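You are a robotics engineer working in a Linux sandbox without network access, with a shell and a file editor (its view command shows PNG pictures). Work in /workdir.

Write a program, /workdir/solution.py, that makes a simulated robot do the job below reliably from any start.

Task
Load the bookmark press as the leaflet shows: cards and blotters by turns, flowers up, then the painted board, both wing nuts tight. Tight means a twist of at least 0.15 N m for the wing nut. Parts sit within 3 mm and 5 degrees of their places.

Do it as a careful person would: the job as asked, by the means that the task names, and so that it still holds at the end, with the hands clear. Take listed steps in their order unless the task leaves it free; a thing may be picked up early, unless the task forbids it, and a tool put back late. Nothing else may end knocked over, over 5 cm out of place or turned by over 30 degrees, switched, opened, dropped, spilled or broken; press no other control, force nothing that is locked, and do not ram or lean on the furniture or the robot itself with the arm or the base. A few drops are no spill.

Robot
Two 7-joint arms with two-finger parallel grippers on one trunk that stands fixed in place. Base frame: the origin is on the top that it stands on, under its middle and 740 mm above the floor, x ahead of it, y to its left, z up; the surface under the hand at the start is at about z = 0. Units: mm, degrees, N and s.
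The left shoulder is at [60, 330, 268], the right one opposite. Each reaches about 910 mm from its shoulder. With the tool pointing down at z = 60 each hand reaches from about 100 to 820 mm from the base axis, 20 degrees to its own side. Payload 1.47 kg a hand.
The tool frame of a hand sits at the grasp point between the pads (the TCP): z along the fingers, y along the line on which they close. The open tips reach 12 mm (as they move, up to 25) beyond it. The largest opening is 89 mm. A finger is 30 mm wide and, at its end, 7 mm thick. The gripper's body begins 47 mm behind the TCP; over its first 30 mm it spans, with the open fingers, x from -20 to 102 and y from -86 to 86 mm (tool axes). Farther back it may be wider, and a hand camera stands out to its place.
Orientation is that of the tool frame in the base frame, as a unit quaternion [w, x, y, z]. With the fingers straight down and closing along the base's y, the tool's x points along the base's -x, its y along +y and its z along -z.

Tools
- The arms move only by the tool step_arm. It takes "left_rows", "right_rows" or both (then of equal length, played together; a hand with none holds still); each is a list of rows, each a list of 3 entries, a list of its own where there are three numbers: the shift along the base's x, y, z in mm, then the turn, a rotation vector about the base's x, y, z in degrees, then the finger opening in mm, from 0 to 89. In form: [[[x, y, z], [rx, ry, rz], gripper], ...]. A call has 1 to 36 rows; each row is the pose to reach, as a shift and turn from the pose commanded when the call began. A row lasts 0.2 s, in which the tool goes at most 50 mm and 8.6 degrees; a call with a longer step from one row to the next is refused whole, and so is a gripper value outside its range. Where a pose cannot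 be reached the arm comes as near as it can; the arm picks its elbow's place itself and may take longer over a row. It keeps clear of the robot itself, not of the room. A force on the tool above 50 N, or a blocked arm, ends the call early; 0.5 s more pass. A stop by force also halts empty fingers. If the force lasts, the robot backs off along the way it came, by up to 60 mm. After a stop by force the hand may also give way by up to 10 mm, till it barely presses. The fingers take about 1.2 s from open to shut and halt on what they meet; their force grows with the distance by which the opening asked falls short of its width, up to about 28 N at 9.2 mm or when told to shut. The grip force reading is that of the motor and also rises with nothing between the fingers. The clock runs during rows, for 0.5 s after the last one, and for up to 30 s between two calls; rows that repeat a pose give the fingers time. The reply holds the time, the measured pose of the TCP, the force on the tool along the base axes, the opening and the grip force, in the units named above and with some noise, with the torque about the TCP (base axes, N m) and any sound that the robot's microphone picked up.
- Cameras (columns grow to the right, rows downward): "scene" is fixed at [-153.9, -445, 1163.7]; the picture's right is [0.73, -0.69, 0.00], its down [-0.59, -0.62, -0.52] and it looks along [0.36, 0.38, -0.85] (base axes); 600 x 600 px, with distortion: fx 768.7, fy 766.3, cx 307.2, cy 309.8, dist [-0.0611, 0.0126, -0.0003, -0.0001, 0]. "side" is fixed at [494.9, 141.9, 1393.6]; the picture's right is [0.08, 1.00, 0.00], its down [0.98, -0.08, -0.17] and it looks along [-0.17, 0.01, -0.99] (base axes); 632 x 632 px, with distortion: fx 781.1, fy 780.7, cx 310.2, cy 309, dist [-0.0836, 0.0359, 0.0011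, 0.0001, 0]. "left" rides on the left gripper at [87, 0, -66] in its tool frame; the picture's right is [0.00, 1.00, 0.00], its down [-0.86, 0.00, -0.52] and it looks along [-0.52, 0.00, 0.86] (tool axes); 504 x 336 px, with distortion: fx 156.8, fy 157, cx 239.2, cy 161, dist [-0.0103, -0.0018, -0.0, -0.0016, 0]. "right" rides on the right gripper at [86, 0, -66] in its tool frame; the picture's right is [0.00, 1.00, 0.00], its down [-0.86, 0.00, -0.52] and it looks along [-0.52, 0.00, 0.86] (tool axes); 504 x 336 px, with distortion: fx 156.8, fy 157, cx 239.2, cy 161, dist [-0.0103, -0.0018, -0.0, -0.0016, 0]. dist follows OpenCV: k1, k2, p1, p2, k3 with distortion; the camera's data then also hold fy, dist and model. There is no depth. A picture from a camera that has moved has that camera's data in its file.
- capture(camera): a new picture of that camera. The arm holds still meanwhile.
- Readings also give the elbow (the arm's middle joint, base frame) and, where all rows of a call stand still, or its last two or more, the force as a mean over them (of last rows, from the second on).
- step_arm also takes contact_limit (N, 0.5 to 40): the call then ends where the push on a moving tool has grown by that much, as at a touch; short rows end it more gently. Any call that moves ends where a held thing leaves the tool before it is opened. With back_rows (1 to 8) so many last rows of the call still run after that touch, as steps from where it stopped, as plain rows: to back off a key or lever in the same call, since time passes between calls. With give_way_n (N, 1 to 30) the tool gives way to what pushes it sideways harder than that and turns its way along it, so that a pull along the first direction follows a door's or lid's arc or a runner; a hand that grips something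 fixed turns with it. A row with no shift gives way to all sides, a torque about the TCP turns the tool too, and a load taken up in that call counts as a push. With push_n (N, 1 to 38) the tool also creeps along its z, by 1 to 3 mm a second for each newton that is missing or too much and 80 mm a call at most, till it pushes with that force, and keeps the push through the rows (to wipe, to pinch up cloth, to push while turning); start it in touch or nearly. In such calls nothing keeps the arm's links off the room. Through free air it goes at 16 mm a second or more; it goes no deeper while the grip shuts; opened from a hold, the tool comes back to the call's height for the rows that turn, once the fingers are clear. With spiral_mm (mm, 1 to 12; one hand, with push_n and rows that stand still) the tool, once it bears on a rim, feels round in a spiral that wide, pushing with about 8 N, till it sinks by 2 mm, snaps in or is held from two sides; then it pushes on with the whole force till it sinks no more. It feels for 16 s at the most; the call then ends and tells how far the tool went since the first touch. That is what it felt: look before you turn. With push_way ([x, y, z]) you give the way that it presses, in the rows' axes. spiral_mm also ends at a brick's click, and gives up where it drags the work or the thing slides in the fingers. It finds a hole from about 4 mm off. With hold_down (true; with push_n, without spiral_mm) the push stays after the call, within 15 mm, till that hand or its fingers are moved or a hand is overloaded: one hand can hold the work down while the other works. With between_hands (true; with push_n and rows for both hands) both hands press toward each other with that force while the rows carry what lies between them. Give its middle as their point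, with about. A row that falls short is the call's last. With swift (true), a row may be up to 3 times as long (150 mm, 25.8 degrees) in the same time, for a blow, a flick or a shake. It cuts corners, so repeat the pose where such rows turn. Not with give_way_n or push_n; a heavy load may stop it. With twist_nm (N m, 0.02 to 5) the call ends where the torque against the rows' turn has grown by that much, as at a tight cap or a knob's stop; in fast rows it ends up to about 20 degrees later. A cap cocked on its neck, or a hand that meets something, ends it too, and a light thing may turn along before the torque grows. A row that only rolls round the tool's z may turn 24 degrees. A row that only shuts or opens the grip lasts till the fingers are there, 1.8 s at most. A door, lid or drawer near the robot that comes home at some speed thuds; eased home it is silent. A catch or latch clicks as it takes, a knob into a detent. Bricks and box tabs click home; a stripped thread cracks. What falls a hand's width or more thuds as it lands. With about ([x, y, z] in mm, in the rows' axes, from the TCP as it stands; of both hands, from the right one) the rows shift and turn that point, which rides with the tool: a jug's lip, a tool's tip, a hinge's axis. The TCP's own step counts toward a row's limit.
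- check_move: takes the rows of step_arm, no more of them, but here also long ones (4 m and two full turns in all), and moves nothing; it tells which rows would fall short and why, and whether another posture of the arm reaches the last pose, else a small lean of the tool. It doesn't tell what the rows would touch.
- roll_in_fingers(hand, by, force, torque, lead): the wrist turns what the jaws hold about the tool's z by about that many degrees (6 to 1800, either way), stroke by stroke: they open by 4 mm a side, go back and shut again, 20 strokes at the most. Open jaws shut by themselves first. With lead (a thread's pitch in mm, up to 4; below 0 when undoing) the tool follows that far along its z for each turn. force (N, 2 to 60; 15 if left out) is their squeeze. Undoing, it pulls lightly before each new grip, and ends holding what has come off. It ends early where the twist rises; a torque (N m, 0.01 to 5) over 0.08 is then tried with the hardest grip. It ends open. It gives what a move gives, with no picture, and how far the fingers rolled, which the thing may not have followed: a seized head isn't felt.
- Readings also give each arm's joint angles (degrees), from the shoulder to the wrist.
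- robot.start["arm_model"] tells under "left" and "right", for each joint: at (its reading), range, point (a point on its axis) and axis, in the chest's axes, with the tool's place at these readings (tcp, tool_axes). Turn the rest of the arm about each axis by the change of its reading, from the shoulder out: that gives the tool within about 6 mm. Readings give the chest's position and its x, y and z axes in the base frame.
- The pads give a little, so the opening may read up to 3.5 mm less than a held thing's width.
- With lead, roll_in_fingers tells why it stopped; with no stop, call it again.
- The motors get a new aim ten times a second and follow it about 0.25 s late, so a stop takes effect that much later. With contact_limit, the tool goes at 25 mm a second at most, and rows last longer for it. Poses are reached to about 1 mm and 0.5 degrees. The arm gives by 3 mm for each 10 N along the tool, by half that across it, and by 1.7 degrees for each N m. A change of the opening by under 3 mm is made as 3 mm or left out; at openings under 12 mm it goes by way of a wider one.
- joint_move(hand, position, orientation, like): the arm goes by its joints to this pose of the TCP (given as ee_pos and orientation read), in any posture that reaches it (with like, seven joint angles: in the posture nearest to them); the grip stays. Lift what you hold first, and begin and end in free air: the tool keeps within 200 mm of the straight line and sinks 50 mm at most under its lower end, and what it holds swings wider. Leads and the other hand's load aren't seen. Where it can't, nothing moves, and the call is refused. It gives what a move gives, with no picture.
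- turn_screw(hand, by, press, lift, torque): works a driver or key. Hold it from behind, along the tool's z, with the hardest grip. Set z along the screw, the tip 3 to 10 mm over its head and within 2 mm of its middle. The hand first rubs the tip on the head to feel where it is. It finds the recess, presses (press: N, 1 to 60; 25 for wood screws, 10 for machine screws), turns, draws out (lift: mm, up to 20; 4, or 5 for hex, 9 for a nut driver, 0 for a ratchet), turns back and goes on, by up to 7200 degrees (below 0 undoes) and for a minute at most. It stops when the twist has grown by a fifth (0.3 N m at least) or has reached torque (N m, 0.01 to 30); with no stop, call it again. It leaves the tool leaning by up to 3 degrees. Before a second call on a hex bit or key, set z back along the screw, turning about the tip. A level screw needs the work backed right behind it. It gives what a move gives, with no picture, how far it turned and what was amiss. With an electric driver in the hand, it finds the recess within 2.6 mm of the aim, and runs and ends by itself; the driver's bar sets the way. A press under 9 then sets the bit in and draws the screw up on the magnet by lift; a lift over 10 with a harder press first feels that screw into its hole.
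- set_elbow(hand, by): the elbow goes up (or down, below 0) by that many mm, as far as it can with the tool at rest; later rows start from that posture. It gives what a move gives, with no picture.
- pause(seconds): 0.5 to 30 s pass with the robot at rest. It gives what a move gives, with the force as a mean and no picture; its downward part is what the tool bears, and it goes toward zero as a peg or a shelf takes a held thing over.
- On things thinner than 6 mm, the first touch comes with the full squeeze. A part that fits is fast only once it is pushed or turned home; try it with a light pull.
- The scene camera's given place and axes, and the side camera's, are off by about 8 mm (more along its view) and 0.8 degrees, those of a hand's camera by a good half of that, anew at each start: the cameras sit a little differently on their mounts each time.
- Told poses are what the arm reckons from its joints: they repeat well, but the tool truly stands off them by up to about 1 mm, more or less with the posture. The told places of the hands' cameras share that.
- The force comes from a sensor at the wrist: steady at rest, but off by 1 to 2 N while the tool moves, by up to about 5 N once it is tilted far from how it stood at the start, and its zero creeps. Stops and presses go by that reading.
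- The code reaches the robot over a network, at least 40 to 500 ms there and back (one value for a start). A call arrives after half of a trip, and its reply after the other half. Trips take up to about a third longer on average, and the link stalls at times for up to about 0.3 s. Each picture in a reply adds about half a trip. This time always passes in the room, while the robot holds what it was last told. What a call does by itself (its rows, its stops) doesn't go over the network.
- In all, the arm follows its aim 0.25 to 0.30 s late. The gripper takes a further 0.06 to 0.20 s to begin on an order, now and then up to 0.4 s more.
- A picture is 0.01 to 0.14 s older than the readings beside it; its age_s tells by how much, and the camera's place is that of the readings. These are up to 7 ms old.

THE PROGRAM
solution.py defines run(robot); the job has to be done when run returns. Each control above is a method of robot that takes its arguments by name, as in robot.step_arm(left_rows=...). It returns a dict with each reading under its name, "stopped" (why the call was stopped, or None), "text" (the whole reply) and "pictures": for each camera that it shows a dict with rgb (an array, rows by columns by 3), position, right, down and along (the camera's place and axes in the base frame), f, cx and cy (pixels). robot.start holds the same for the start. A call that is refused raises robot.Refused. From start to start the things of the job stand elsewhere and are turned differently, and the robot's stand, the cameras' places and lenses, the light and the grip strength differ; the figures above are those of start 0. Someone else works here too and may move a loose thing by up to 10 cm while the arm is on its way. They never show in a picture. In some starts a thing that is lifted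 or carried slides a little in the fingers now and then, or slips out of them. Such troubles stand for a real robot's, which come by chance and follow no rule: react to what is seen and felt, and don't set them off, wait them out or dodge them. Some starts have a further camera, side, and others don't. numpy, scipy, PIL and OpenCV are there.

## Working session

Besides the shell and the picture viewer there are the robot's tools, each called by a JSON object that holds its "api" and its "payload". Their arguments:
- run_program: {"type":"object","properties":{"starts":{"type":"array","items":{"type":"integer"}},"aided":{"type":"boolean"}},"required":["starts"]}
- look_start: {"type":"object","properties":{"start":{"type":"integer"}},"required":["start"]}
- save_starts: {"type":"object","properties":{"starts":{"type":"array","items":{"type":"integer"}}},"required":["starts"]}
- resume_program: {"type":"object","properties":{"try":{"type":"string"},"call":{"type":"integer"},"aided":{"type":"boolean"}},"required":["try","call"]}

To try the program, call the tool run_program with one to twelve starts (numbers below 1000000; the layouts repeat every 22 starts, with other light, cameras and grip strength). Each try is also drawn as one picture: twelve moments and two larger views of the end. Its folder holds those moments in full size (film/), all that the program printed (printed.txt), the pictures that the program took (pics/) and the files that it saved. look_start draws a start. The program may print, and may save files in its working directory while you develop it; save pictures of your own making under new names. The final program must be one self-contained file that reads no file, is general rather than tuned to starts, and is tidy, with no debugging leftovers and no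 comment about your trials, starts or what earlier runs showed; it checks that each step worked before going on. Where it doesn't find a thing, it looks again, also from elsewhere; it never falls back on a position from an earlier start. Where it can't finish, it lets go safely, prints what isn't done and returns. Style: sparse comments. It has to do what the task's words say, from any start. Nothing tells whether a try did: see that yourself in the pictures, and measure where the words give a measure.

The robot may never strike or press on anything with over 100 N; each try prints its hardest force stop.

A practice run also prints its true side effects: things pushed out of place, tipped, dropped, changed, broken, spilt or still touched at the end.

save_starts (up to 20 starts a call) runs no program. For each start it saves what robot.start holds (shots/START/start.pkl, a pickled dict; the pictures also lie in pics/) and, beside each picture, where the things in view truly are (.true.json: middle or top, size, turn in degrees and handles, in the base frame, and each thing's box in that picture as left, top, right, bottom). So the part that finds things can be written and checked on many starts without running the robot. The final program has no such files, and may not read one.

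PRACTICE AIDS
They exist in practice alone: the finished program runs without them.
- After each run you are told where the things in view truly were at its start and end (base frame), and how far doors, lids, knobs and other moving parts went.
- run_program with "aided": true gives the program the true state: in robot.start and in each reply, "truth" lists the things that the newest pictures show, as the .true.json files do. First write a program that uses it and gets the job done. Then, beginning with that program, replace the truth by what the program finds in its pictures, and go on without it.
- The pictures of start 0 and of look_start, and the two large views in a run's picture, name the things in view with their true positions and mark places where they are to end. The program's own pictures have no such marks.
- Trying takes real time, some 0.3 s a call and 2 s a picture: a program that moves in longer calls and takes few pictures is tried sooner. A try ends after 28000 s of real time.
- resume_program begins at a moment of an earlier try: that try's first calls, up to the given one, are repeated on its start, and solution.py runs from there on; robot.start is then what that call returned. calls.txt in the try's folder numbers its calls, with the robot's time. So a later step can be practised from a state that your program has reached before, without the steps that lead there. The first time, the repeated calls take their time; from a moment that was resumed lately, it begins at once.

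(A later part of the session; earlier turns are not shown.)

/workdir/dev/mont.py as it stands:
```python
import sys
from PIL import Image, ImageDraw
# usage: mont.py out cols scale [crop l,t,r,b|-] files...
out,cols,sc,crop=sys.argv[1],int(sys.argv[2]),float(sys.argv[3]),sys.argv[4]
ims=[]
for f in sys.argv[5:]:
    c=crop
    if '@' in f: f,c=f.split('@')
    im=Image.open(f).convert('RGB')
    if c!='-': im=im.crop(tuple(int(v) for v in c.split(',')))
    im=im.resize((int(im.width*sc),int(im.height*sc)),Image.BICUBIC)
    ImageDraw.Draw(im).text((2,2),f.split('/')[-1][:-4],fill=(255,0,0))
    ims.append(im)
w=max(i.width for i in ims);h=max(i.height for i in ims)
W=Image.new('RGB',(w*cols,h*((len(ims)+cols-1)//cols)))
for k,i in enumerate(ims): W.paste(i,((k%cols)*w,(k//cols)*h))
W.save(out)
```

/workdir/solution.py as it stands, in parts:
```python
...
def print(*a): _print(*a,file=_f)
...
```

```bash
cd /workdir; mkdir -p dev/src; cat > dev/src/a_core.py <<'E'
"""Loads the bookmark press: card, daisies, card, fern, card, painted board, two wing nuts."""
import itertools

import cv2
import numpy as np
from scipy import ndimage, optimize
from scipy.spatial.transform import Rotation

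HALF_LENGTH, HALF_WIDTH = 100.0, 28.0
HOLE_X, HOLE_RADIUS = 82.0, 3.9
THICKNESS = {"base": 14.0, "card": 4.0, "daisy": 2.5, "fern": 2.5, "board": 10.0}
ORDER = ("card", "daisy", "card", "fern", "card", "board")
BOLT_TOP, BOLT_RADIUS = 51.0, 3.0
RAIL_TOP, TRAY_FLOOR = 18.0, 6.0
PAD_HALF = 15.5
UP = np.array([0.0, 0.0, 1.0])
DOWNWARD = np.diag([-1.0, 1.0, -1.0])


class Trouble(Exception):
    """A step did not work out."""


# ---------------------------------------------------------------- geometry

def wrap(angle, period=360.0):
    return (angle + period / 2) % period - period / 2


def unit(v):
    return v / np.maximum(np.linalg.norm(v, axis=-1, keepdims=True), 1e-9)


def heading(angle):
    a = np.radians(angle)
    return np.stack([np.cos(a), np.sin(a), np.zeros_like(a)], -1)


def bearing(v):
    return np.degrees(np.arctan2(v[..., 1], v[..., 0]))


def turn(vector):
    return Rotation.from_rotvec(vector, degrees=True).as_matrix()


def grid(*axes):
    return np.stack(np.meshgrid(*axes, indexing="ij"), -1).reshape(-1, len(axes)).astype(float)


def tool_axes(pose):
    """A hand pose is x, y, z, yaw, pitch, roll; a positive pitch lifts the camera."""
    angles = np.asarray(pose, float)[..., 3:] * [1, 1, -1]
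    flat = Rotation.from_euler("ZYX", angles.reshape(-1, 3), degrees=True).as_matrix()
    return flat.reshape(angles.shape[:-1] + (3, 3)) @ DOWNWARD


def hand_pose(position, axes):
    angles = Rotation.from_matrix(axes @ DOWNWARD).as_euler("ZYX", degrees=True)
    return np.concatenate([position, angles * [1, 1, -1]], -1)


def raised(pose, by):
    return np.asarray(pose, float) + [0, 0, by, 0, 0, 0]


def tip_reach(gap):
    """How far the finger tips stand beyond the TCP."""
    return float(np.interp(gap, [0, 14, 25, 36, 46, 56, 70, 80, 89],
                           [24.3, 25.1, 25.1, 24.5, 23.4, 21.8, 18.7, 15.7, 12.3]))
E
cat dev/src/a_core.py > solution.py; cat >> solution.py <<'E'

import pickle, time
class D:
    def __init__(s,robot):
        s.r=robot; s.last=robot.start; s.log=[]; s.g={'left':89,'right':89}; s.f=open('out.txt','w',buffering=1)
    def S(s,h): return np.array([60,330 if h=='left' else -330,268.])
    def mid(s,h,p): return bearing(np.asarray(p)[...,:3]-s.S(h))+(180 if h=='left' else -180)
    def pose(s,h):
        w,x,y,z=s.last[h+'_orientation']
        p=hand_pose(s.last[h+'_ee_pos'],Rotation.from_quat([x,y,z,w]).as_matrix())
        e=s.mid(h,p)+(1 if h=='left' else -1)*s.last[h+'_joint angles'][6]
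        p[3]=e+wrap(p[3]-e); return p
    def go(s,h,*ps,g=None):
        if g is not None: s.g[h]=g
        a=s.pose(h); path=[]; a0=a
        for b in ps:
            b=np.array(b,float); m=s.mid(h,b); b[3]=m+wrap(b[3]-m)
            n=int(np.ceil(max(np.linalg.norm((b-a)[:3])/60,np.linalg.norm((b-a)[3:])/16,1)))
            path+=[a+(b-a)*k/n for k in range(1,n+1)]; a=b
        path.append(a)
        while path:
            ch,path=path[:36],path[36:]
            rows=[[(q-a0)[:3].tolist(),Rotation.from_matrix(tool_axes(q)@tool_axes(a0).T).as_rotvec(degrees=True).tolist(),s.g[h]] for q in ch]
            s.last=s.r.step_arm(**{h+'_rows':rows},swift=True); a0=ch[-1]
        print(h,a.round(),(s.pose(h)-a).round(1),s.last['time_s'],np.round(s.last[h+'_joint angles']),s.last['stopped'] or '',[v for k,v in s.last.items() if 'reach' in k] or '',file=s.f)
    def cap(s,h,tag):
        r=s.r.capture(camera=h)
        s.log.append(dict(cam=h,tag=tag,pic=dict(r['pictures'][h]),pose=s.pose(h),gap=s.last[h+'_finger_gap'],truth=r['truth']))
    def ok(s,h,q):
        R=tool_axes(q); P=q[:,:3]-247*R[:,:,2]; r=np.linalg.norm((P-s.S(h))[:,:2],axis=1)
        good=(r>240)&(r<680)&(abs(wrap(q[:,3]-s.mid(h,q)))<150)
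        for pt in [(0,0,0),(100,0,-60),(0,86,-50),(0,-86,-50),(-40,0,-100)]:
            w=q[:,:3]+R@pt
            for c,rad in(((0,0),75),((60,330),85),((60,-330),85)): good&=np.linalg.norm(w[:,:2]-c,axis=1)>rad
            good&=w[:,0]<s.front+.3*w[:,2]-15
        return good
def run(robot):
    d=D(robot); t0=time.time()
    for h,sg in(('left',1),('right',-1)):
        ys=[160,390,620]
        if abs(d.pose(h)[1])>560: d.go(h,[330,sg*620,235,sg*90,25,0])
        for y in ys: d.go(h,[330,sg*y,235,sg*90,25,0]); d.cap(h,'survey')
        d.go(h,g=30); d.cap(h,'fingers'); d.go(h,g=89)
    T={(t['name'],tuple(t['centre'])):t for e in d.log+[robot.start] for t in e['truth']}
    T=[T[k] for k in sorted(T)]
    get=lambda n:[t for t in T if n in t['name']]
    d.front=get('leaflet')[0]['centre'][0]-97
    def hop(h,q):
        a=d.pose(h); z=170
        via=[a*[1,1,0,1,1,1]+[0,0,z,0,0,0],q*[1,1,0,1,1,1]+[0,0,z,0,0,0]]
        m=d.mid(h,q); via[1][3]=m+wrap(via[1][3]-m)
        if np.linalg.norm((a-q)[:2])>150:
            v=(via[0]+via[1])/2; v[0]=max(v[0],350); via.insert(1,v)
        d.go(h,*via,q)
    for h,sg in(('left',1),('right',-1)):
        c=np.array(get('corr')[1]['centre'] if h=='left' else get('fern')[0]['centre'])
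        v=(c-d.S(h))*[1,1,0]; c=c+unit(v)*max(0,290-np.linalg.norm(v))
        for k,(a,z,p) in enumerate([(-120,100,0),(-40,130,15),(40,100,0),(120,130,15)]):
            q=np.array([c[0],c[1],z,d.mid(h,c)+sg*a,p,0])
            (hop if k==0 else d.go)(h,q); d.cap(h,'calib')
        things=get('base')+get('wing')+(get('painted') if h=='right' else [])
        for t in things:
            c=np.array(t['centre']); nut='nut' in t['name']
            if nut:
                rr=np.linalg.norm((c-d.S('right'))[:2]); rl=np.linalg.norm((c-d.S('left'))[:2])
                if (h=='right')!=(rr>260 or rl>720): continue
            g=grid(np.arange(-20,111,15),np.arange(-90,91,15),np.arange(0,360,15))
            q=np.zeros((len(g),6)); q[:,3]=g[:,2]+t['yaw']
            q[:,:3]=c+heading(q[:,3])*g[:,:1]+heading(q[:,3]+90)*g[:,1:2]; q[:,2]=72 if nut else 90
            q=q[d.ok(h,q)]
            if not len(q): continue
            w=unit(q[:,:3]+tool_axes(q)@[87,0,-66]-c)
            used=[]; a=d.pose(h)
            for k in range(3):
                yaw=d.mid(h,q)+wrap(q[:,3]-d.mid(h,q))
                cost=abs(yaw-a[3])/400+np.linalg.norm((q-a)[:,:2],axis=1)/2000
                if k==0: cost+=np.arccos(w[:,2]) if nut else np.linalg.norm((q[:,:3]-c)[:,:2],axis=1)/100
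                else: cost+=sum(np.maximum(0,.7-np.arccos(np.clip(w@u,-1,1))) for u in used)+3*np.maximum(0,np.arccos(w[:,2])-.7)
                i=cost.argmin(); used.append(w[i])
                (hop if k==0 or abs(yaw[i]-a[3])>40 else d.go)(h,q[i]); a=d.pose(h); d.cap(h,(t['name'],tuple(c)))
        hop(h,np.array([330,sg*620,235,sg*90,25,0]))
    d.last=robot.pause(seconds=.5)
    pickle.dump(dict(log=d.log,truth=T,end=d.last['truth']),open('log.pkl','wb'))
    print('real',time.time()-t0,file=d.f)
E
cp solution.py dev/collect.py
```

```text
(no output)
```

{"api": "run_program", "payload": {"starts": [0,2,3,5,7,8,10,11,13,18,20,15], "aided": true}}

```text
start 0: the program ran to its end; ended at 91 s after 67 calls; force stops 1, the hardest at 109 N; side effects: none; picture: runs/013_start0/film.png
truly, at the start (base frame, mm): press base middle [313.0, 151.0, 25.0], turned -97.0 degrees; corrugated card middle [217.0, 442.0, 20.0], turned -90.0 degrees; daisy blotter middle [294.0, -108.0, 19.0], turned -90.0 degrees; corrugated card middle [303.0, 442.0, 20.0], turned -90.0 degrees; fern blotter middle [380.0, -108.0, 20.0], turned -90.0 degrees; corrugated card middle [389.0, 442.0, 20.0], turned -90.0 degrees; painted board middle [440.0, -132.0, 25.0], turned 71.0 degrees; wing nut middle [147.0, 35.0, 5.0], turned 45.0 degrees; wing nut middle [217.0, -220.0, 12.0], turned -166.0 degrees; blotter tray middle [356.0, -108.0, 9.0], turned -90.0 degrees; bookmark press leaflet middle [624.0, 150.0, 133.0], turned -90.0 degrees
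truly, at the end (base frame, mm): press base middle [313.0, 151.0, 25.0], turned -97.0 degrees; corrugated card middle [217.0, 442.0, 20.0], turned -90.0 degrees; daisy blotter middle [294.0, -108.0, 19.0], turned -90.0 degrees; corrugated card middle [303.0, 442.0, 20.0], turned -90.0 degrees; fern blotter middle [380.0, -108.0, 20.0], turned -90.0 degrees; corrugated card middle [389.0, 442.0, 20.0], turned -90.0 degrees; painted board middle [440.0, -132.0, 25.0], turned 71.0 degrees; wing nut middle [147.0, 35.0, 5.0], turned 45.0 degrees; wing nut middle [217.0, -220.0, 12.0], turned -166.0 degrees; card tray middle [303.0, 442.0, 9.0], turned -90.0 degrees

start 2: the program ran to its end; ended at 94 s after 67 calls; force stops 0; side effects: none; picture: runs/013_start2/film.png
truly, at the start (base frame, mm): press base middle [324.0, 97.0, 25.0], turned 17.0 degrees; corrugated card middle [242.0, 450.0, 20.0], turned -100.0 degrees; daisy blotter middle [259.0, -184.0, 19.0], turned -77.0 degrees; corrugated card middle [327.0, 436.0, 20.0], turned -100.0 degrees; fern blotter middle [343.0, -167.0, 19.0], turned -76.0 degrees; corrugated card middle [412.0, 422.0, 20.0], turned -100.0 degrees; painted board middle [348.0, -111.0, 26.0], turned -165.0 degrees; wing nut middle [199.0, -84.0, 11.0], turned -169.0 degrees; wing nut middle [170.0, -273.0, 9.0], turned -15.0 degrees; bookmark press leaflet middle [623.0, 36.0, 133.0], turned -87.0 degrees; blotter tray middle [319.0, -172.0, 9.0], turned -77.0 degrees
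truly, at the end (base frame, mm): press base middle [324.0, 97.0, 25.0], turned 17.0 degrees; corrugated card middle [242.0, 450.0, 20.0], turned -100.0 degrees; daisy blotter middle [259.0, -184.0, 19.0], turned -77.0 degrees; corrugated card middle [327.0, 436.0, 20.0], turned -100.0 degrees; fern blotter middle [343.0, -167.0, 19.0], turned -76.0 degrees; corrugated card middle [412.0, 422.0, 20.0], turned -100.0 degrees; painted board middle [348.0, -111.0, 26.0], turned -165.0 degrees; wing nut middle [199.0, -84.0, 11.0], turned -169.0 degrees; wing nut middle [170.0, -273.0, 9.0], turned -15.0 degrees; card tray middle [327.0, 436.0, 9.0], turned -100.0 degrees

start 3: the program ran to its end; ended at 98 s after 67 calls; force stops 1, the hardest at 67 N; side effects: none; picture: runs/013_start3/film.png
truly, at the start (base frame, mm): press base middle [305.0, 145.0, 25.0], turned -171.0 degrees; corrugated card middle [242.0, 462.0, 20.0], turned -78.0 degrees; daisy blotter middle [211.0, -82.0, 19.0], turned -104.0 degrees; corrugated card middle [326.0, 479.0, 20.0], turned -78.0 degrees; fern blotter middle [295.0, -102.0, 19.0], turned -104.0 degrees; corrugated card middle [410.0, 497.0, 20.0], turned -78.0 degrees; painted board middle [442.0, -166.0, 19.0], turned -15.0 degrees; wing nut middle [145.0, -27.0, 12.0], turned -121.0 degrees; wing nut middle [140.0, -133.0, 11.0], turned 90.0 degrees; bookmark press leaflet middle [631.0, 132.0, 133.0], turned -90.0 degrees; blotter tray middle [272.0, -96.0, 9.0], turned -104.0 degrees
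truly, at the end (base frame, mm): press base middle [305.0, 145.0, 25.0], turned -171.0 degrees; corrugated card middle [242.0, 462.0, 20.0], turned -78.0 degrees; daisy blotter middle [211.0, -82.0, 19.0], turned -104.0 degrees; corrugated card middle [326.0, 479.0, 20.0], turned -78.0 degrees; fern blotter middle [295.0, -102.0, 19.0], turned -104.0 degrees; corrugated card middle [410.0, 497.0, 20.0], turned -78.0 degrees; painted board middle [442.0, -166.0, 19.0], turned -15.0 degrees; wing nut middle [145.0, -27.0, 12.0], turned -121.0 degrees; wing nut middle [140.0, -133.0, 11.0], turned 90.0 degrees; card tray middle [326.0, 479.0, 9.0], turned -78.0 degrees

start 5: the program ran to its end; ended at 67 s after 67 calls; force stops 1, the hardest at 138 N; side effects: none; picture: runs/013_start5/film.png
truly, at the start (base frame, mm): press base middle [72.0, 130.0, 25.0], turned 1.0 degrees; corrugated card middle [210.0, 468.0, 20.0], turned -95.0 degrees; daisy blotter middle [243.0, -80.0, 19.0], turned -90.0 degrees; corrugated card middle [296.0, 461.0, 20.0], turned -95.0 degrees; fern blotter middle [329.0, -80.0, 19.0], turned -90.0 degrees; corrugated card middle [381.0, 454.0, 20.0], turned -95.0 degrees; painted board middle [416.0, -134.0, 25.0], turned 162.0 degrees; wing nut middle [200.0, 61.0, 9.0], turned -16.0 degrees; wing nut middle [37.0, -142.0, 5.0], turned -144.0 degrees; bookmark press leaflet middle [574.0, 200.0, 133.0], turned -90.0 degrees; blotter tray middle [305.0, -80.0, 9.0], turned -90.0 degrees
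truly, at the end (base frame, mm): press base middle [72.0, 130.0, 25.0], turned 1.0 degrees; corrugated card middle [210.0, 468.0, 20.0], turned -95.0 degrees; daisy blotter middle [243.0, -80.0, 19.0], turned -90.0 degrees; corrugated card middle [296.0, 461.0, 20.0], turned -95.0 degrees; fern blotter middle [329.0, -80.0, 19.0], turned -90.0 degrees; corrugated card middle [381.0, 454.0, 20.0], turned -95.0 degrees; painted board middle [416.0, -134.0, 25.0], turned 162.0 degrees; wing nut middle [200.0, 61.0, 9.0], turned -16.0 degrees; wing nut middle [37.0, -142.0, 5.0], turned -144.0 degrees; blotter tray middle [305.0, -80.0, 9.0], turned -90.0 degrees

start 7: the program ran to its end; ended at 79 s after 67 calls; force stops 1, the hardest at 165 N; side effects: none; picture: runs/013_start7/film.png
truly, at the start (base frame, mm): press base middle [292.0, 150.0, 25.0], turned -17.0 degrees; corrugated card middle [130.0, 530.0, 20.0], turned -91.0 degrees; daisy blotter middle [219.0, -72.0, 19.0], turned -94.0 degrees; corrugated card middle [216.0, 529.0, 20.0], turned -91.0 degrees; fern blotter middle [305.0, -78.0, 19.0], turned -94.0 degrees; corrugated card middle [302.0, 528.0, 20.0], turned -91.0 degrees; painted board middle [337.0, -56.0, 26.0], turned 13.0 degrees; wing nut middle [137.0, 151.0, 5.0], turned -65.0 degrees; wing nut middle [152.0, -96.0, 11.0], turned -74.0 degrees; bookmark press leaflet middle [567.0, 166.0, 133.0], turned -88.0 degrees; blotter tray middle [281.0, -77.0, 9.0], turned -94.0 degrees
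truly, at the end (base frame, mm): press base middle [292.0, 150.0, 25.0], turned -17.0 degrees; corrugated card middle [130.0, 530.0, 20.0], turned -91.0 degrees; daisy blotter middle [219.0, -72.0, 19.0], turned -94.0 degrees; corrugated card middle [216.0, 529.0, 20.0], turned -91.0 degrees; fern blotter middle [305.0, -78.0, 19.0], turned -94.0 degrees; corrugated card middle [302.0, 528.0, 20.0], turned -91.0 degrees; painted board middle [337.0, -56.0, 26.0], turned 13.0 degrees; wing nut middle [137.0, 151.0, 5.0], turned -65.0 degrees; wing nut middle [152.0, -96.0, 11.0], turned -74.0 degrees; card tray middle [216.0, 529.0, 9.0], turned -91.0 degrees

start 8: the program ran to its end; ended at 73 s after 67 calls; force stops 2, the hardest at 130 N; side effects: none; picture: runs/013_start8/film.png
truly, at the start (base frame, mm): press base middle [231.0, 222.0, 25.0], turned 94.0 degrees; corrugated card middle [231.0, 544.0, 20.0], turned -102.0 degrees; daisy blotter middle [293.0, -80.0, 19.0], turned -90.0 degrees; corrugated card middle [315.0, 526.0, 20.0], turned -102.0 degrees; fern blotter middle [379.0, -80.0, 19.0], turned -90.0 degrees; corrugated card middle [399.0, 508.0, 20.0], turned -102.0 degrees; painted board middle [467.0, -106.0, 24.0], turned 81.0 degrees; wing nut middle [186.0, 31.0, 8.0], turned 33.0 degrees; wing nut middle [169.0, -71.0, 5.0], turned 103.0 degrees; bookmark press leaflet middle [624.0, 200.0, 133.0], turned -90.0 degrees; blotter tray middle [355.0, -80.0, 9.0], turned -90.0 degrees
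truly, at the end (base frame, mm): press base middle [231.0, 222.0, 25.0], turned 94.0 degrees; corrugated card middle [231.0, 544.0, 20.0], turned -102.0 degrees; daisy blotter middle [293.0, -80.0, 19.0], turned -90.0 degrees; corrugated card middle [315.0, 526.0, 20.0], turned -102.0 degrees; fern blotter middle [379.0, -80.0, 19.0], turned -90.0 degrees; corrugated card middle [399.0, 508.0, 20.0], turned -102.0 degrees; painted board middle [467.0, -106.0, 24.0], turned 81.0 degrees; wing nut middle [186.0, 31.0, 8.0], turned 33.0 degrees; wing nut middle [169.0, -71.0, 5.0], turned 103.0 degrees; card tray middle [315.0, 526.0, 9.0], turned -102.0 degrees

start 10: the program ran to its end; ended at 94 s after 67 calls; force stops 1, the hardest at 174 N; side effects: none; picture: runs/013_start10/film.png
truly, at the start (base frame, mm): press base middle [209.0, 113.0, 25.0], turned 24.0 degrees; corrugated card middle [217.0, 453.0, 20.0], turned -87.0 degrees; daisy blotter middle [293.0, -130.0, 19.0], turned -90.0 degrees; corrugated card middle [303.0, 457.0, 20.0], turned -87.0 degrees; fern blotter middle [379.0, -131.0, 25.0], turned -90.0 degrees; corrugated card middle [389.0, 461.0, 20.0], turned -87.0 degrees; painted board middle [425.0, -216.0, 22.0], turned 22.0 degrees; wing nut middle [216.0, -93.0, 12.0], turned -92.0 degrees; wing nut middle [83.0, -182.0, 5.0], turned -124.0 degrees; blotter tray middle [355.0, -130.0, 9.0], turned -90.0 degrees; bookmark press leaflet middle [624.0, 150.0, 133.0], turned -90.0 degrees
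truly, at the end (base frame, mm): press base middle [209.0, 113.0, 25.0], turned 24.0 degrees; corrugated card middle [217.0, 453.0, 20.0], turned -87.0 degrees; daisy blotter middle [293.0, -130.0, 19.0], turned -90.0 degrees; corrugated card middle [303.0, 457.0, 20.0], turned -87.0 degrees; fern blotter middle [379.0, -131.0, 25.0], turned -90.0 degrees; corrugated card middle [389.0, 461.0, 20.0], turned -87.0 degrees; painted board middle [425.0, -216.0, 22.0], turned 22.0 degrees; wing nut middle [216.0, -93.0, 12.0], turned -92.0 degrees; wing nut middle [83.0, -182.0, 5.0], turned -124.0 degrees; card tray middle [303.0, 457.0, 9.0], turned -87.0 degrees

start 11: the program ran to its end; ended at 89 s after 67 calls; force stops 0; side effects: none; picture: runs/013_start11/film.png
truly, at the start (base frame, mm): press base middle [242.0, 171.0, 25.0], turned -86.0 degrees; corrugated card middle [256.0, 456.0, 20.0], turned -83.0 degrees; daisy blotter middle [249.0, -118.0, 19.0], turned -96.0 degrees; corrugated card middle [342.0, 467.0, 20.0], turned -83.0 degrees; fern blotter middle [335.0, -128.0, 20.0], turned -96.0 degrees; corrugated card middle [427.0, 477.0, 20.0], turned -83.0 degrees; painted board middle [388.0, -162.0, 25.0], turned -113.0 degrees; wing nut middle [147.0, -81.0, 8.0], turned 119.0 degrees; wing nut middle [201.0, -346.0, 5.0], turned 147.0 degrees; blotter tray middle [311.0, -125.0, 9.0], turned -96.0 degrees; bookmark press leaflet middle [630.0, 248.0, 133.0], turned -91.0 degrees
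truly, at the end (base frame, mm): press base middle [242.0, 171.0, 25.0], turned -86.0 degrees; corrugated card middle [256.0, 456.0, 20.0], turned -83.0 degrees; daisy blotter middle [249.0, -118.0, 19.0], turned -96.0 degrees; corrugated card middle [342.0, 467.0, 20.0], turned -83.0 degrees; fern blotter middle [335.0, -128.0, 20.0], turned -96.0 degrees; corrugated card middle [427.0, 477.0, 20.0], turned -83.0 degrees; painted board middle [388.0, -162.0, 25.0], turned -113.0 degrees; wing nut middle [147.0, -81.0, 8.0], turned 119.0 degrees; wing nut middle [201.0, -346.0, 5.0], turned 147.0 degrees; card tray middle [342.0, 467.0, 9.0], turned -83.0 degrees

start 13: the program ran to its end; ended at 85 s after 67 calls; force stops 0; side effects: none; picture: runs/013_start13/film.png
truly, at the start (base frame, mm): press base middle [229.0, -92.0, 25.0], turned 41.0 degrees; corrugated card middle [200.0, 171.0, 20.0], turned -88.0 degrees; daisy blotter middle [293.0, -430.0, 19.0], turned -90.0 degrees; corrugated card middle [286.0, 173.0, 20.0], turned -88.0 degrees; fern blotter middle [379.0, -430.0, 19.0], turned -90.0 degrees; corrugated card middle [372.0, 176.0, 20.0], turned -88.0 degrees; painted board middle [417.0, -411.0, 26.0], turned 69.0 degrees; wing nut middle [220.0, -314.0, 12.0], turned 162.0 degrees; wing nut middle [123.0, -604.0, 5.0], turned 106.0 degrees; bookmark press leaflet middle [614.0, -46.0, 133.0], turned -91.0 degrees; blotter tray middle [355.0, -430.0, 9.0], turned -90.0 degrees; card tray middle [286.0, 173.0, 9.0], turned -88.0 degrees
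truly, at the end (base frame, mm): press base middle [229.0, -92.0, 25.0], turned 41.0 degrees; corrugated card middle [200.0, 171.0, 20.0], turned -88.0 degrees; daisy blotter middle [293.0, -430.0, 19.0], turned -90.0 degrees; corrugated card middle [286.0, 173.0, 20.0], turned -88.0 degrees; fern blotter middle [379.0, -430.0, 19.0], turned -90.0 degrees; corrugated card middle [372.0, 176.0, 20.0], turned -88.0 degrees; painted board middle [417.0, -411.0, 26.0], turned 69.0 degrees; wing nut middle [220.0, -314.0, 12.0], turned 162.0 degrees; wing nut middle [123.0, -604.0, 5.0], turned 106.0 degrees; blotter tray middle [355.0, -430.0, 9.0], turned -90.0 degrees

start 18: the program ran to its end; ended at 84 s after 68 calls; force stops 0; side effects: none; picture: runs/013_start18/film.png
truly, at the start (base frame, mm): press base middle [349.0, -154.0, 25.0], turned 91.0 degrees; corrugated card middle [186.0, 107.0, 20.0], turned -84.0 degrees; daisy blotter middle [271.0, -471.0, 19.0], turned -89.0 degrees; corrugated card middle [272.0, 117.0, 20.0], turned -84.0 degrees; fern blotter middle [357.0, -470.0, 24.0], turned -89.0 degrees; corrugated card middle [357.0, 127.0, 20.0], turned -84.0 degrees; painted board middle [412.0, -542.0, 24.0], turned 84.0 degrees; wing nut middle [211.0, -443.0, 11.0], turned -77.0 degrees; wing nut middle [218.0, -620.0, 9.0], turned -57.0 degrees; bookmark press leaflet middle [618.0, -201.0, 133.0], turned -93.0 degrees; card tray middle [272.0, 117.0, 9.0], turned -84.0 degrees
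truly, at the end (base frame, mm): press base middle [349.0, -154.0, 25.0], turned 91.0 degrees; corrugated card middle [186.0, 107.0, 20.0], turned -84.0 degrees; daisy blotter middle [271.0, -471.0, 19.0], turned -89.0 degrees; corrugated card middle [272.0, 117.0, 20.0], turned -84.0 degrees; fern blotter middle [357.0, -470.0, 24.0], turned -89.0 degrees; corrugated card middle [357.0, 127.0, 20.0], turned -84.0 degrees; painted board middle [412.0, -542.0, 24.0], turned 84.0 degrees; wing nut middle [211.0, -443.0, 11.0], turned -77.0 degrees; wing nut middle [218.0, -620.0, 9.0], turned -57.0 degrees; blotter tray middle [333.0, -470.0, 9.0], turned -89.0 degrees; toy whale middle [275.0, 1013.0, 27.0], turned -90.0 degrees

start 20: the program ran to its end; ended at 79 s after 67 calls; force stops 0; side effects: none; picture: runs/013_start20/film.png
truly, at the start (base frame, mm): press base middle [289.0, 62.0, 25.0], turned 15.0 degrees; corrugated card middle [223.0, 298.0, 20.0], turned -87.0 degrees; daisy blotter middle [293.0, -230.0, 19.0], turned -90.0 degrees; corrugated card middle [309.0, 302.0, 20.0], turned -87.0 degrees; fern blotter middle [379.0, -230.0, 19.0], turned -90.0 degrees; corrugated card middle [395.0, 305.0, 20.0], turned -87.0 degrees; painted board middle [427.0, -243.0, 26.0], turned 77.0 degrees; wing nut middle [35.0, -84.0, 5.0], turned -103.0 degrees; wing nut middle [123.0, -255.0, 5.0], turned 8.0 degrees; bookmark press leaflet middle [627.0, 62.0, 133.0], turned -91.0 degrees; blotter tray middle [355.0, -230.0, 9.0], turned -90.0 degrees
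truly, at the end (base frame, mm): press base middle [289.0, 62.0, 25.0], turned 15.0 degrees; corrugated card middle [223.0, 298.0, 20.0], turned -87.0 degrees; daisy blotter middle [293.0, -230.0, 19.0], turned -90.0 degrees; corrugated card middle [309.0, 302.0, 20.0], turned -87.0 degrees; fern blotter middle [379.0, -230.0, 19.0], turned -90.0 degrees; corrugated card middle [395.0, 305.0, 20.0], turned -87.0 degrees; painted board middle [427.0, -243.0, 26.0], turned 77.0 degrees; wing nut middle [35.0, -84.0, 5.0], turned -103.0 degrees; wing nut middle [123.0, -255.0, 5.0], turned 8.0 degrees; card tray middle [309.0, 302.0, 9.0], turned -87.0 degrees

start 15: the program ran to its end; ended at 81 s after 68 calls; force stops 0; side effects: none; picture: runs/013_start15/film.png
truly, at the start (base frame, mm): press base middle [388.0, -115.0, 25.0], turned -149.0 degrees; corrugated card middle [196.0, 136.0, 20.0], turned -95.0 degrees; daisy blotter middle [293.0, -430.0, 19.0], turned -90.0 degrees; corrugated card middle [282.0, 128.0, 20.0], turned -95.0 degrees; fern blotter middle [379.0, -430.0, 19.0], turned -90.0 degrees; corrugated card middle [368.0, 120.0, 20.0], turned -95.0 degrees; painted board middle [406.0, -452.0, 26.0], turned 102.0 degrees; wing nut middle [153.0, -346.0, 5.0], turned 10.0 degrees; wing nut middle [363.0, -635.0, 5.0], turned 23.0 degrees; bookmark press leaflet middle [625.0, -166.0, 133.0], turned -91.0 degrees; card tray middle [282.0, 128.0, 9.0], turned -95.0 degrees; blotter tray middle [355.0, -430.0, 9.0], turned -90.0 degrees
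truly, at the end (base frame, mm): press base middle [388.0, -115.0, 25.0], turned -149.0 degrees; corrugated card middle [196.0, 136.0, 20.0], turned -95.0 degrees; daisy blotter middle [293.0, -430.0, 19.0], turned -90.0 degrees; corrugated card middle [282.0, 128.0, 20.0], turned -95.0 degrees; fern blotter middle [379.0, -430.0, 19.0], turned -90.0 degrees; corrugated card middle [368.0, 120.0, 20.0], turned -95.0 degrees; painted board middle [406.0, -452.0, 26.0], turned 102.0 degrees; wing nut middle [153.0, -346.0, 5.0], turned 10.0 degrees; wing nut middle [363.0, -635.0, 5.0], turned 23.0 degrees; blotter tray middle [355.0, -430.0, 9.0], turned -90.0 degrees; card tray middle [282.0, 128.0, 9.0], turned -95.0 degrees; bookmark press leaflet middle [625.0, -166.0, 133.0], turned -91.0 degrees
```

```bash
cd /workdir; ls runs; tail -qn 1 runs/0{1[3-9],2*}_*/out.txt; grep -h "row" runs/0{1[3-9],2*}_*/out.txt | cut -c1-260 | head -20
```

```text
003_start1
005_start1
006_start1
007_start1
008_start1
009_start1
010_start1
011_start1
012_start1
013_start0
013_start10
013_start11
013_start13
013_start15
013_start18
013_start2
013_start20
013_start3
013_start5
013_start7
013_start8
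real 82.91448998451233
real 84.15917205810547
real 80.91680479049683
real 77.05408048629761
real 77.04411292076111
real 76.50490069389343
real 79.91110610961914
real 74.80063700675964
real 82.63173270225525
real 65.87444233894348
real 74.60996079444885
real 70.52244281768799
left [ 173. -293.   72.  239.    0.    0.] [ 8.8  7.7 98.1  0.7 -0.1  0.2] 44.6 [ 43.  46.  54.  78. -37.  75. 158.]  ['row 11 (row 11: the arm would meet the other arm; short by 11.0 mm and 1.0 degrees)']
right [ 380. -108.  100.  -25.    0.    0.] [ -46.8 -513.    95.2  -64.2   24.    -0.6] 55.9 [  51.  -66.  -79.  114.  -40.   94. -102.] stopped in row 3 (right hand): the arm was blocked; the commanded pose is now the measured one 
right [ 330. -620.  235.  -90.   25.    0.] [  1.8  17.9 -67.3  -2.1  -0.1  -0.4] 89.6 [ 50. -71. -80. 120. -44.  91. -96.] stopped in row 14 (right hand): the force on the tool passed its limit at 109 N (the readings are from after the stop); the commanded po
left [  -2. -176.   72.  176.    0.    0.] [50.9 16.8 98.   5.4  0.2 -0.2] 45.0 [ 25.  20.  71. 118. -23.  58. 109.]  ['row 12 (row 12: the arm would meet the other arm; short by 54.0 mm and 5.0 degrees)']
right [ 330. -620.  235.  -90.   25.    0.] [  0.9  16.4 -67.1  -2.7   0.2  -0.9] 93.0 [ 49. -69. -81. 120. -42.  90. -98.] stopped in row 14 (right hand): the force on the tool passed its limit at 174 N (the readings are from after the stop); the commanded po
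left [ 182. -266.   72.   70.    0.    0.] [19.7  4.8 97.7  9.9 -0.2 -0. ] 44.6 [-80. -33. 149.  86.  18.  66. -34.]  ['row 14 (row 14: the arm would meet the other arm; short by 21.0 mm and 10.0 degrees)']
left [330. 620. 235.  90.  25.   0.] [-1.371e+02 -8.367e+02 -6.900e+01  2.470e+01 -2.500e+01 -2.000e-01] 48.9 [-71. -26. 141. 100.  18.  61.  -1.]  ['row 2 (row 2: the arm would meet the other arm; short by 5.0 mm and 0.0 degrees)']
left [ 128. -199.   72.  120.    0.    0.] [25.4 10.7 98.   8.9 -0.3  0. ] 46.1 [-61. -19. 137. 108.  15.  59.  18.]  ['row 12 (row 12: the arm would meet the other arm; short by 29.0 mm and 9.0 degrees)']
left [ -24. -163.   72.  167.    0.    0.] [54.9 -0.7 98.3 30.  -0.1  0. ] 41.8 [-51. -10. 142. 117.   8.  55. 105.]  ['row 5 (row 5: the arm would meet the other arm; short by 28.0 mm and 15.0 degrees)']
left [  71. -188.   72.  128.    0.    0.] [-40.1  24.8  98.2  69.1  -0.2   0. ] 42.9 [-51. -10. 142. 117.   8.  55. 105.]  ['row 2 (row 2: the arm would meet the other arm; short by 9.0 mm and 13.0 degrees)']
left [  97. -207.   72.  240.    0.    0.] [ 5.   2.8 97.7  0.3  0.3  0.1] 46.1 [ 37.  26.  55. 106. -24.  62. 162.]  ['row 10 (row 10: the arm would meet the other arm; short by 6.0 mm and 0.0 degrees)']
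right [ 330. -620.  235.  -90.   25.    0.] [ -0.6   8.  -62.4  -0.6   0.4  -0.5] 96.7 [  49.  -60.  -84.  119.  -35.   87. -106.] stopped in row 14 (right hand): the force on the tool passed its limit at 67 N (the readings are from after the stop); the comman
right [ 330. -620.  235.  -90.   25.    0.] [-0.8 36.2 -1.3  0.8  0.1  0.2] 15.9 [  45.  -50.  -76.  118.  -25.   90. -108.] stopped in row 5 (right hand): the arm was blocked; the commanded pose is now the measured one 
left [-39. 106.  90. 151.   0.   0.] [31.2 -3.2 79.6 17.1  0.1 -0.2] 34.8 [ 58. -64.  44. 162.  39.  77.  59.]  ["row 6 (row 6: the arm would meet the robot's body; short by 4.0 mm and 2.0 degrees)"]
left [ -48. -151.   72.  186.    0.    0.] [56.4 15.1 98.  -0.6  0.2 -0.2] 40.4 [ 28.  10.  70. 123. -12.  54. 111.]  ['row 14 (row 14: the arm would meet the other arm; short by 59.0 mm and 0.0 degrees)']
left [  -3. -206.   72.  156.    0.    0.] [38.2 32.1 -0.9 18.8  0.2  0. ] 43.0 [ 44.  31.  52. 118. -34.  47. 111.]  ['row 1 (row 1: the arm would meet the other arm; short by 10.0 mm and 4.0 degrees)']
left [330. 620. 235.  90.  25.   0.] [-2.942e+02 -7.939e+02 -1.614e+02  8.500e+01 -2.480e+01 -1.000e-01] 44.2 [ 43.  30.  53. 118. -33.  47. 111.]  ['row 1 (row 1: the arm would meet the other arm; short by 48.0 mm and 0.0 degrees)']
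right [329. -80. 100. -17.   0.   0.] [   5.8 -507.9  100.1  -71.8   24.    -0.7] 45.5 [  46.  -51.  -80.  121.  -28.   84. -108.] stopped in row 3 (right hand): the arm was blocked (forearm on something outside); the commanded pose is now the measured one 
right [329. -80. 130. -97.  15.   0.] [   6.3 -507.1   71.5    8.7    8.7   -1.2] 46.7 [  46.  -54.  -79.  121.  -30.   85. -107.] stopped in row 1 (right hand): the arm was blocked (forearm on something outside); the commanded pose is now the measured one 
right [ 329.  -80.  100. -177.    0.    0.] [   6.7 -504.3  102.3   88.9   23.6   -1.1] 48.0 [  46.  -56.  -78.  121.  -32.   87. -105.] stopped in row 1 (right hand): the arm was blocked; the commanded pose is now the measured one tail: cannot open 'runs/02*_*/out.txt' for reading: No such file or directory
grep: runs/02*_*/out.txt: No such file or directory
```

```bash
cd /workdir; grep -h "force on the tool passed" runs/013_start{5,7,8}/out.txt | cut -c1-200; grep right runs/013_start0/out.txt | cut -c1-130; python3 dev/mont.py dev/m0.png 3 0.9 - runs/013_start0/film/{07,11}*.png runs/013_start10/film/11*.png runs/013_start5/film/{08,11}*.png runs/013_start7/film/11*.png
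```

```text
right [ 330. -620.  235.  -90.   25.    0.] [ 14.   65.7 -65.   -2.4  -4.2  -0.5] 65.5 [ 50. -75. -75. 128. -48.  90. -86.] stopped in row 11 (right hand): the force on the tool passed its limit at 13
right [ 330. -620.  235.  -90.   25.    0.] [  1.8  27.3 -64.4  -4.2  -0.5  -0.1] 77.9 [  41.  -22.  -89.  126.   -4.   71. -129.] stopped in row 15 (right hand): the force on the tool passed its limi
right [ 330. -620.  235.  -90.   25.    0.] [ 0.8 37.8  0.4  0.7  0.3 -0.2] 14.7 [  45.  -52.  -76.  118.  -26.   90. -107.] stopped in row 5 (right hand): the force on the tool passed its limit at 10
right [ 330. -620.  235.  -90.   25.    0.] [  4.1  60.8 -67.2 -18.6  -2.7  -0.1] 72.3 [ 43. -77. -74. 133. -48.  86. -74.] stopped in row 15 (right hand): the force on the tool passed its limit at 13
right [ 330. -160.  235.  -90.   25.    0.] [-0.7 -0.1 -0.5 -0.  -0.2 -0.2] 13.7 [ 64. -52. -41. 154. -12.  55. -52.]  
right [ 330. -390.  235.  -90.   25.    0.] [ 0.4  0.3  0.5 -0.1  0.1  0.3] 15.9 [ 45. -66. -57. 144. -26.  82. -77.]  
right [ 330. -620.  235.  -90.   25.    0.] [-0.3  0.2 -0.2 -0.   0.   0.2] 18.2 [  52.  -63.  -76.  110.  -36.   98. -102.]  
right [ 330. -620.  235.  -90.   25.    0.] [ 0.   0.   0.   0.1 -0.  -0. ] 20.4 [  52.  -63.  -76.  110.  -36.   98. -102.]  
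right [ 330. -620.  235.  -90.   25.    0.] [ 0.  -0.1 -0.1  0.   0.   0. ] 22.6 [  52.  -63.  -76.  110.  -36.   98. -102.]  
right [ 380. -108.  100.  -25.    0.    0.] [ -46.8 -513.    95.2  -64.2   24.    -0.6] 55.9 [  51.  -66.  -79.  114.  -40.   94. 
right [ 380. -108.  130. -105.   15.    0.] [ 0.2 -2.   1.  -0.2 -0.2 -0.1] 59.1 [ 91. -27. -64. 151. -26.  33. -26.]  
right [ 380. -108.  100. -185.    0.    0.] [ 0.   0.3 -0.4 -0.1 -0.   0.2] 61.7 [ 80.  -4. -45. 144.  -4.  39.  44.]  
right [ 380. -108.  130. -265.   15.    0.] [-0.1 -0.1 -0.1  0.2 -0.   0. ] 64.3 [ 75.  -1. -34. 134. -15.  56. 136.]  
right [ 314.  146.   90. -262.    0.    0.] [-0.2  0.1  0.4  0.1  0.2 -0.1] 67.5 [ 82.  25. -22. 110.  12.  48. 136.]  
right [ 299.  250.   90. -262.    0.    0.] [ 0.1  0.3 -0.5  0.1  0.2 -0.1] 69.3 [ 83.  41. -20.  85.  15.  58. 141.]  
right [ 386.  209.   90. -247.    0.    0.] [ 0.6 -0.6  0.6 -0.2 -0.3 -0. ] 71.3 [ 72.  40. -18.  84.  14.  57. 118.]  
right [  97.  122.   72. -240.    0.    0.] [-0.6  0.1 -0.3 -0.   0.1 -0.1] 74.8 [ 96.  12. -11. 132.   4.  37. 143.]  
right [ 150.   31.   72. -240.    0.    0.] [-0.2 -0.4 -0.2 -0.  -0.1  0.4] 76.8 [ 90.  -2. -14. 149.  -1.  33. 137.]  
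right [ 193.  116.   72. -225.    0.    0.] [ 1.   1.1  0.6  0.2  0.1 -0.3] 78.6 [ 86.  14. -13. 128.   5.  39. 114.]  
right [ 443. -136.   90. -229.    0.    0.] [-0.6 -0.7  0.2 -0.4 -0.2  0.1] 82.2 [ 65.   6. -38. 136.   6.  39.  71.]  
right [ 374.  -57.   90. -229.    0.    0.] [-0.5  0.3 -0.5  0.1 -0.   0.1] 84.0 [ 73.   4. -32. 139.   3.  38.  88.]  
right [ 470.  -43.   90. -214.    0.    0.] [ 0.8 -0.4 -0.4  0.  -0.1 -0.1] 85.8 [ 66.  20. -32. 120.  15.  44.  58.]  
right [ 330. -620.  235.  -90.   25.    0.] [  1.8  17.9 -67.3  -2.1  -0.1  -0.4] 89.6 [ 50. -71. -80. 120. -44.  91. -96.] stoppe
```

View /workdir/dev/m0.png

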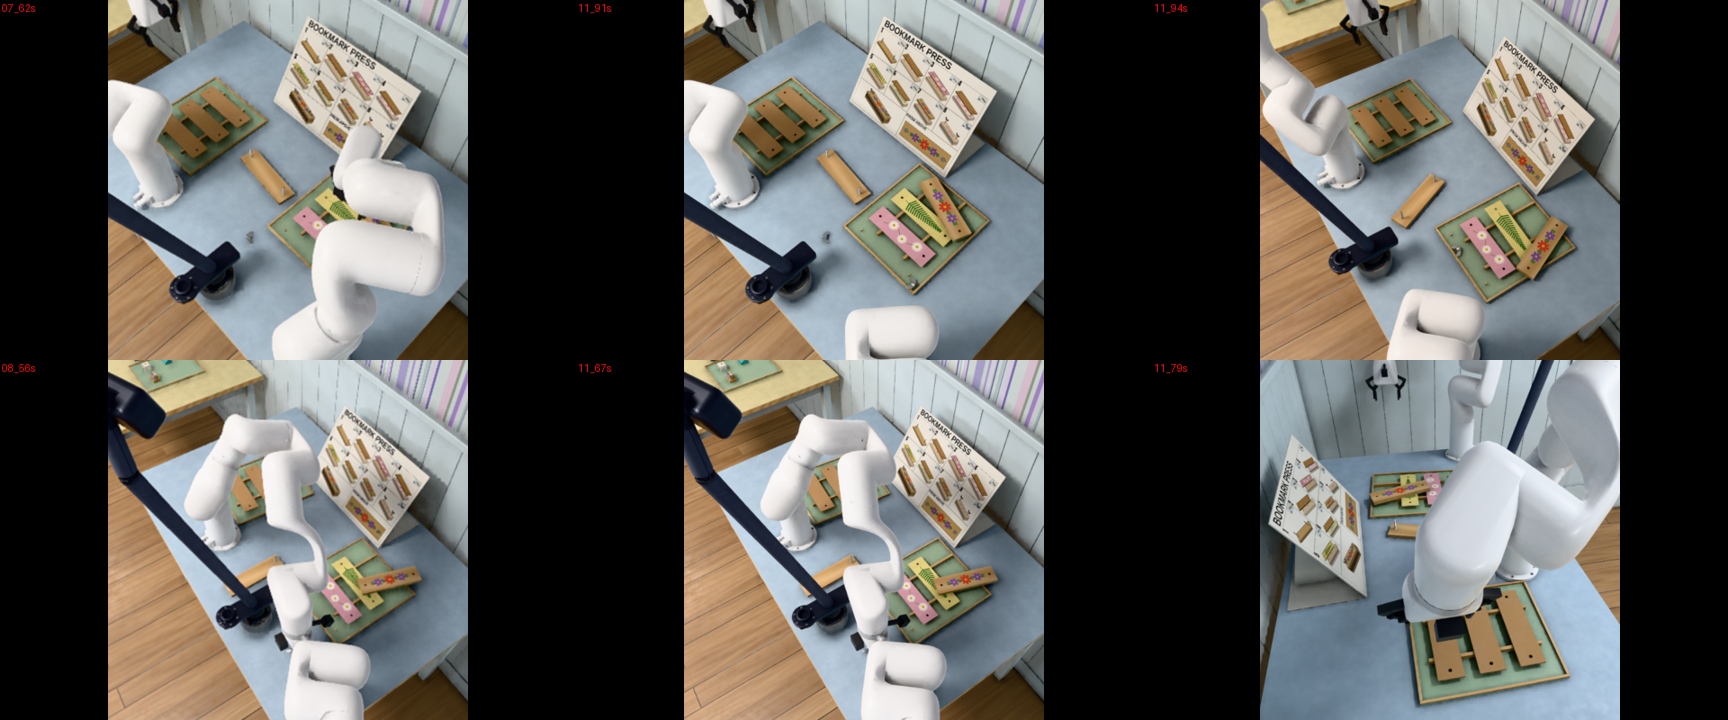

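```bash
cd /workdir; cat > dev/src/b_kin.py <<'E'


class Linkage:
    """Kinematics of one arm, for many joint sets at once."""

    def __init__(self, model, chest):
        self.at = np.array(model["at"], float)
        self.low, self.high = np.array(model["range"], float).T
        self.axis = unit(np.array(model["axis"], float))
        self.point = np.array(list(model["point"]) + [model["tcp"]], float) + chest
        self.tool = np.array(model["tool_axes"], float).T
        self.shoulder = self.point[0]
        self.cross = np.array([np.cross(np.eye(3), a) for a in self.axis])

    def forward(self, joints):
        """Joint places and the TCP, joint axes, tool axes."""
        angle = np.radians(joints - self.at)[:, :, None, None]
        own = np.eye(3) + np.sin(angle) * self.cross + (1 - np.cos(angle)) * (self.cross @ self.cross)
        frame = np.eye(3)
        places, axes = [np.tile(self.shoulder, (len(joints), 1))], []
        for k in range(7):
            frame = frame @ own[:, k]
            axes.append(frame @ self.axis[k])
            places.append(places[-1] + frame @ (self.point[k + 1] - self.point[k]))
        return np.stack(places, 1), np.stack(axes, 1), frame @ self.tool

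    def follow(self, joints, poses, rounds):
        """Moves the joints by the least amount to the poses; also tells which arrived."""
        goal = tool_axes(poses)
        for _ in range(rounds):
            places, axes, tool = self.forward(joints)
            spin = Rotation.from_matrix(goal @ tool.transpose(0, 2, 1)).as_rotvec()
            error = np.hstack([(poses[:, :3] - places[:, 7]) / 300, spin])
            jacobian = np.concatenate([np.cross(axes, places[:, 7:] - places[:, :7]) / 300, axes], 2)
            normal = jacobian.transpose(0, 2, 1) @ jacobian + 1e-3 * np.eye(6)
            step = np.degrees(jacobian @ np.linalg.solve(normal, error[:, :, None]))[:, :, 0]
            joints = joints + step / np.maximum(1, np.abs(step).max(1, keepdims=True) / 25)
        return joints, np.linalg.norm(error, axis=1) < 0.02

    def slack(self, joints):
        return np.minimum(joints - self.low, self.high - joints)
E
cat > dev/t_kin.py <<'E'
import re,pickle
exec(open('dev/src/a_core.py').read());exec(open('dev/src/b_kin.py').read())
np.set_printoptions(suppress=True,linewidth=200)
for s in (2,13):
    st=pickle.load(open(f'shots/{s}/start.pkl','rb'))
    for h in('left','right'):
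        L=Linkage(st['arm_model'][h],np.array(st['chest position']))
        prev=None
        for l in open(f'runs/013_start{s}/out.txt'):
            if not l.startswith(h): continue
            g=re.findall(r'\[([^\]]*)\]',l)
            p,e,j=[np.array(x.split(),float) for x in g[:3]]; p=p+e
            if prev is not None and np.abs(e).max()<3 and (p[2]>95 and prev[0][2]>95):
                q=prev[1][None]
                for t in np.linspace(0,1,20): q,ok=L.follow(q,(prev[0]+(p-prev[0])*t)[None],2)
                print(h,p.round(),j,(q[0]-j).round())
            prev=(p,j)
E
python3 dev/t_kin.py | head -24
```

```text
left [330. 390. 235.  90.  25.   0.] [   0.  -34.  -26.  145.    9.   76. -114.] [ 1. -0. -1.  0. -0. -1.  0.]
left [330. 620. 235.  90.  25.  -0.] [  -2.    4.  -54.  112.   16.   87. -151.] [-1. -1.  1.  0.  0.  0.  0.]
left [330. 620. 235.  90.  25.   0.] [  -2.    3.  -54.  113.   16.   87. -151.] [-0.  1. -0. -0.  0.  0. -0.]
left [330. 619. 235.  90.  25.   0.] [  -2.    4.  -54.  113.   16.   87. -151.] [-0. -1. -0. -0.  0.  0.  0.]
left [330. 437. 101.  82.   0.   0.] [   2.  -26.  -26.  162.  -16.   42. -108.] [-1.  1.  2.  0.  1. -0. -1.]
left [330. 437. 130. 162.  15.   0.] [-14. -38. -16. 170.   1.  36. -47.] [-0.  0.  0. -0.  1.  0.  0.]
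left [330. 437. 100. 242.  -0.   0.] [-32. -23.  12. 163.   7.  40.  34.] [-1. -0.  1. -0.  1.  1.  0.]
left [331. 438. 130. 322.  15.  -0.] [-55. -26.  42. 153.   6.  56. 120.] [ 1.  1. -1.  0. -2. -0.  2.]
right [ 330. -390.  235.  -90.   25.    0.] [  11.  -38.  -35.  145.    4.   75. -108.] [ 0.  0. -1.  0. -1. -0.  0.]
right [ 331. -620.  236.  -90.   25.    0.] [  16.    8.  -75.  112.   20.   89. -155.] [ 0.  1. -0. -0.  0.  0.  0.]
right [ 331. -620.  236.  -90.   25.   -0.] [  16.    8.  -75.  112.   20.   89. -155.] [ 0. -0.  0. -0.  0. -0.  0.]
right [ 330. -619.  235.  -90.   25.    0.] [  16.    8.  -75.  112.   20.   89. -155.] [ 1. -1. -0.  0. -0. -1.  1.]
right [ 342. -166.  100.  -30.   -0.   -0.] [  44.  -16.  -14.  156.   -6.   39. -115.] [ 3.  0. -3.  0. -2.  0.  1.]
right [ 344. -168.  130. -110.   15.   -0.] [ 33. -27.  -8. 164.  13.  33. -55.] [-0.  0. -0. -1. -0. -0.  0.]
right [ 343. -167.  100. -190.   -0.    0.] [ 11. -16.  20. 156.   9.  39.  33.] [-0.  0. -0.  0.  0.  0. -0.]
right [ 344. -167.  131. -270.   15.   -0.] [ -9. -18.  46. 146.  -0.  55. 125.] [-1.  0.  0.  0.  0. -0. -1.]
left [330. 390. 235.  90.  25.   0.] [  10.  -38.  -34.  146.    4.   75. -108.] [-1.  0.  1. -0.  0. -0. -1.]
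left [330. 620. 235.  90.  25.   0.] [  16.    7.  -74.  112.   19.   88. -154.] [-0. -1.  0.  1. -1. -0.  1.]
left [330. 620. 235.  90.  25.  -0.] [  16.    7.  -74.  112.   19.   88. -154.] [-1.  1.  0.  0.  1.  1. -0.]
left [332. 621. 235.  90.  25.   0.] [  15.    7.  -74.  112.   19.   88. -154.] [ 0.  1.  0. -0.  1.  0. -1.]
left [298. 165. 100.  25.   0.   0.] [  46.  -24.  -12.  163.   -7.   40. -115.] [ 1.  0. -2. -0. -1.  1.  1.]
left [298. 165. 130. 105.  15.   0.] [ 33. -37.  -5. 170.  13.  37. -55.] [ 0. -0.  0. -0.  0.  0. -1.]
left [297. 165. 100. 185.  -0.  -0.] [ 11. -25.  26. 162.  16.  42.  28.] [ 0. -0. -0.  0.  1. -0. -1.]
left [298. 165. 130. 265.  15.  -0.] [-11. -33.  54. 153.  16.  57. 112.] [-1. -1.  1.  0.  1.  0. -1.]
```

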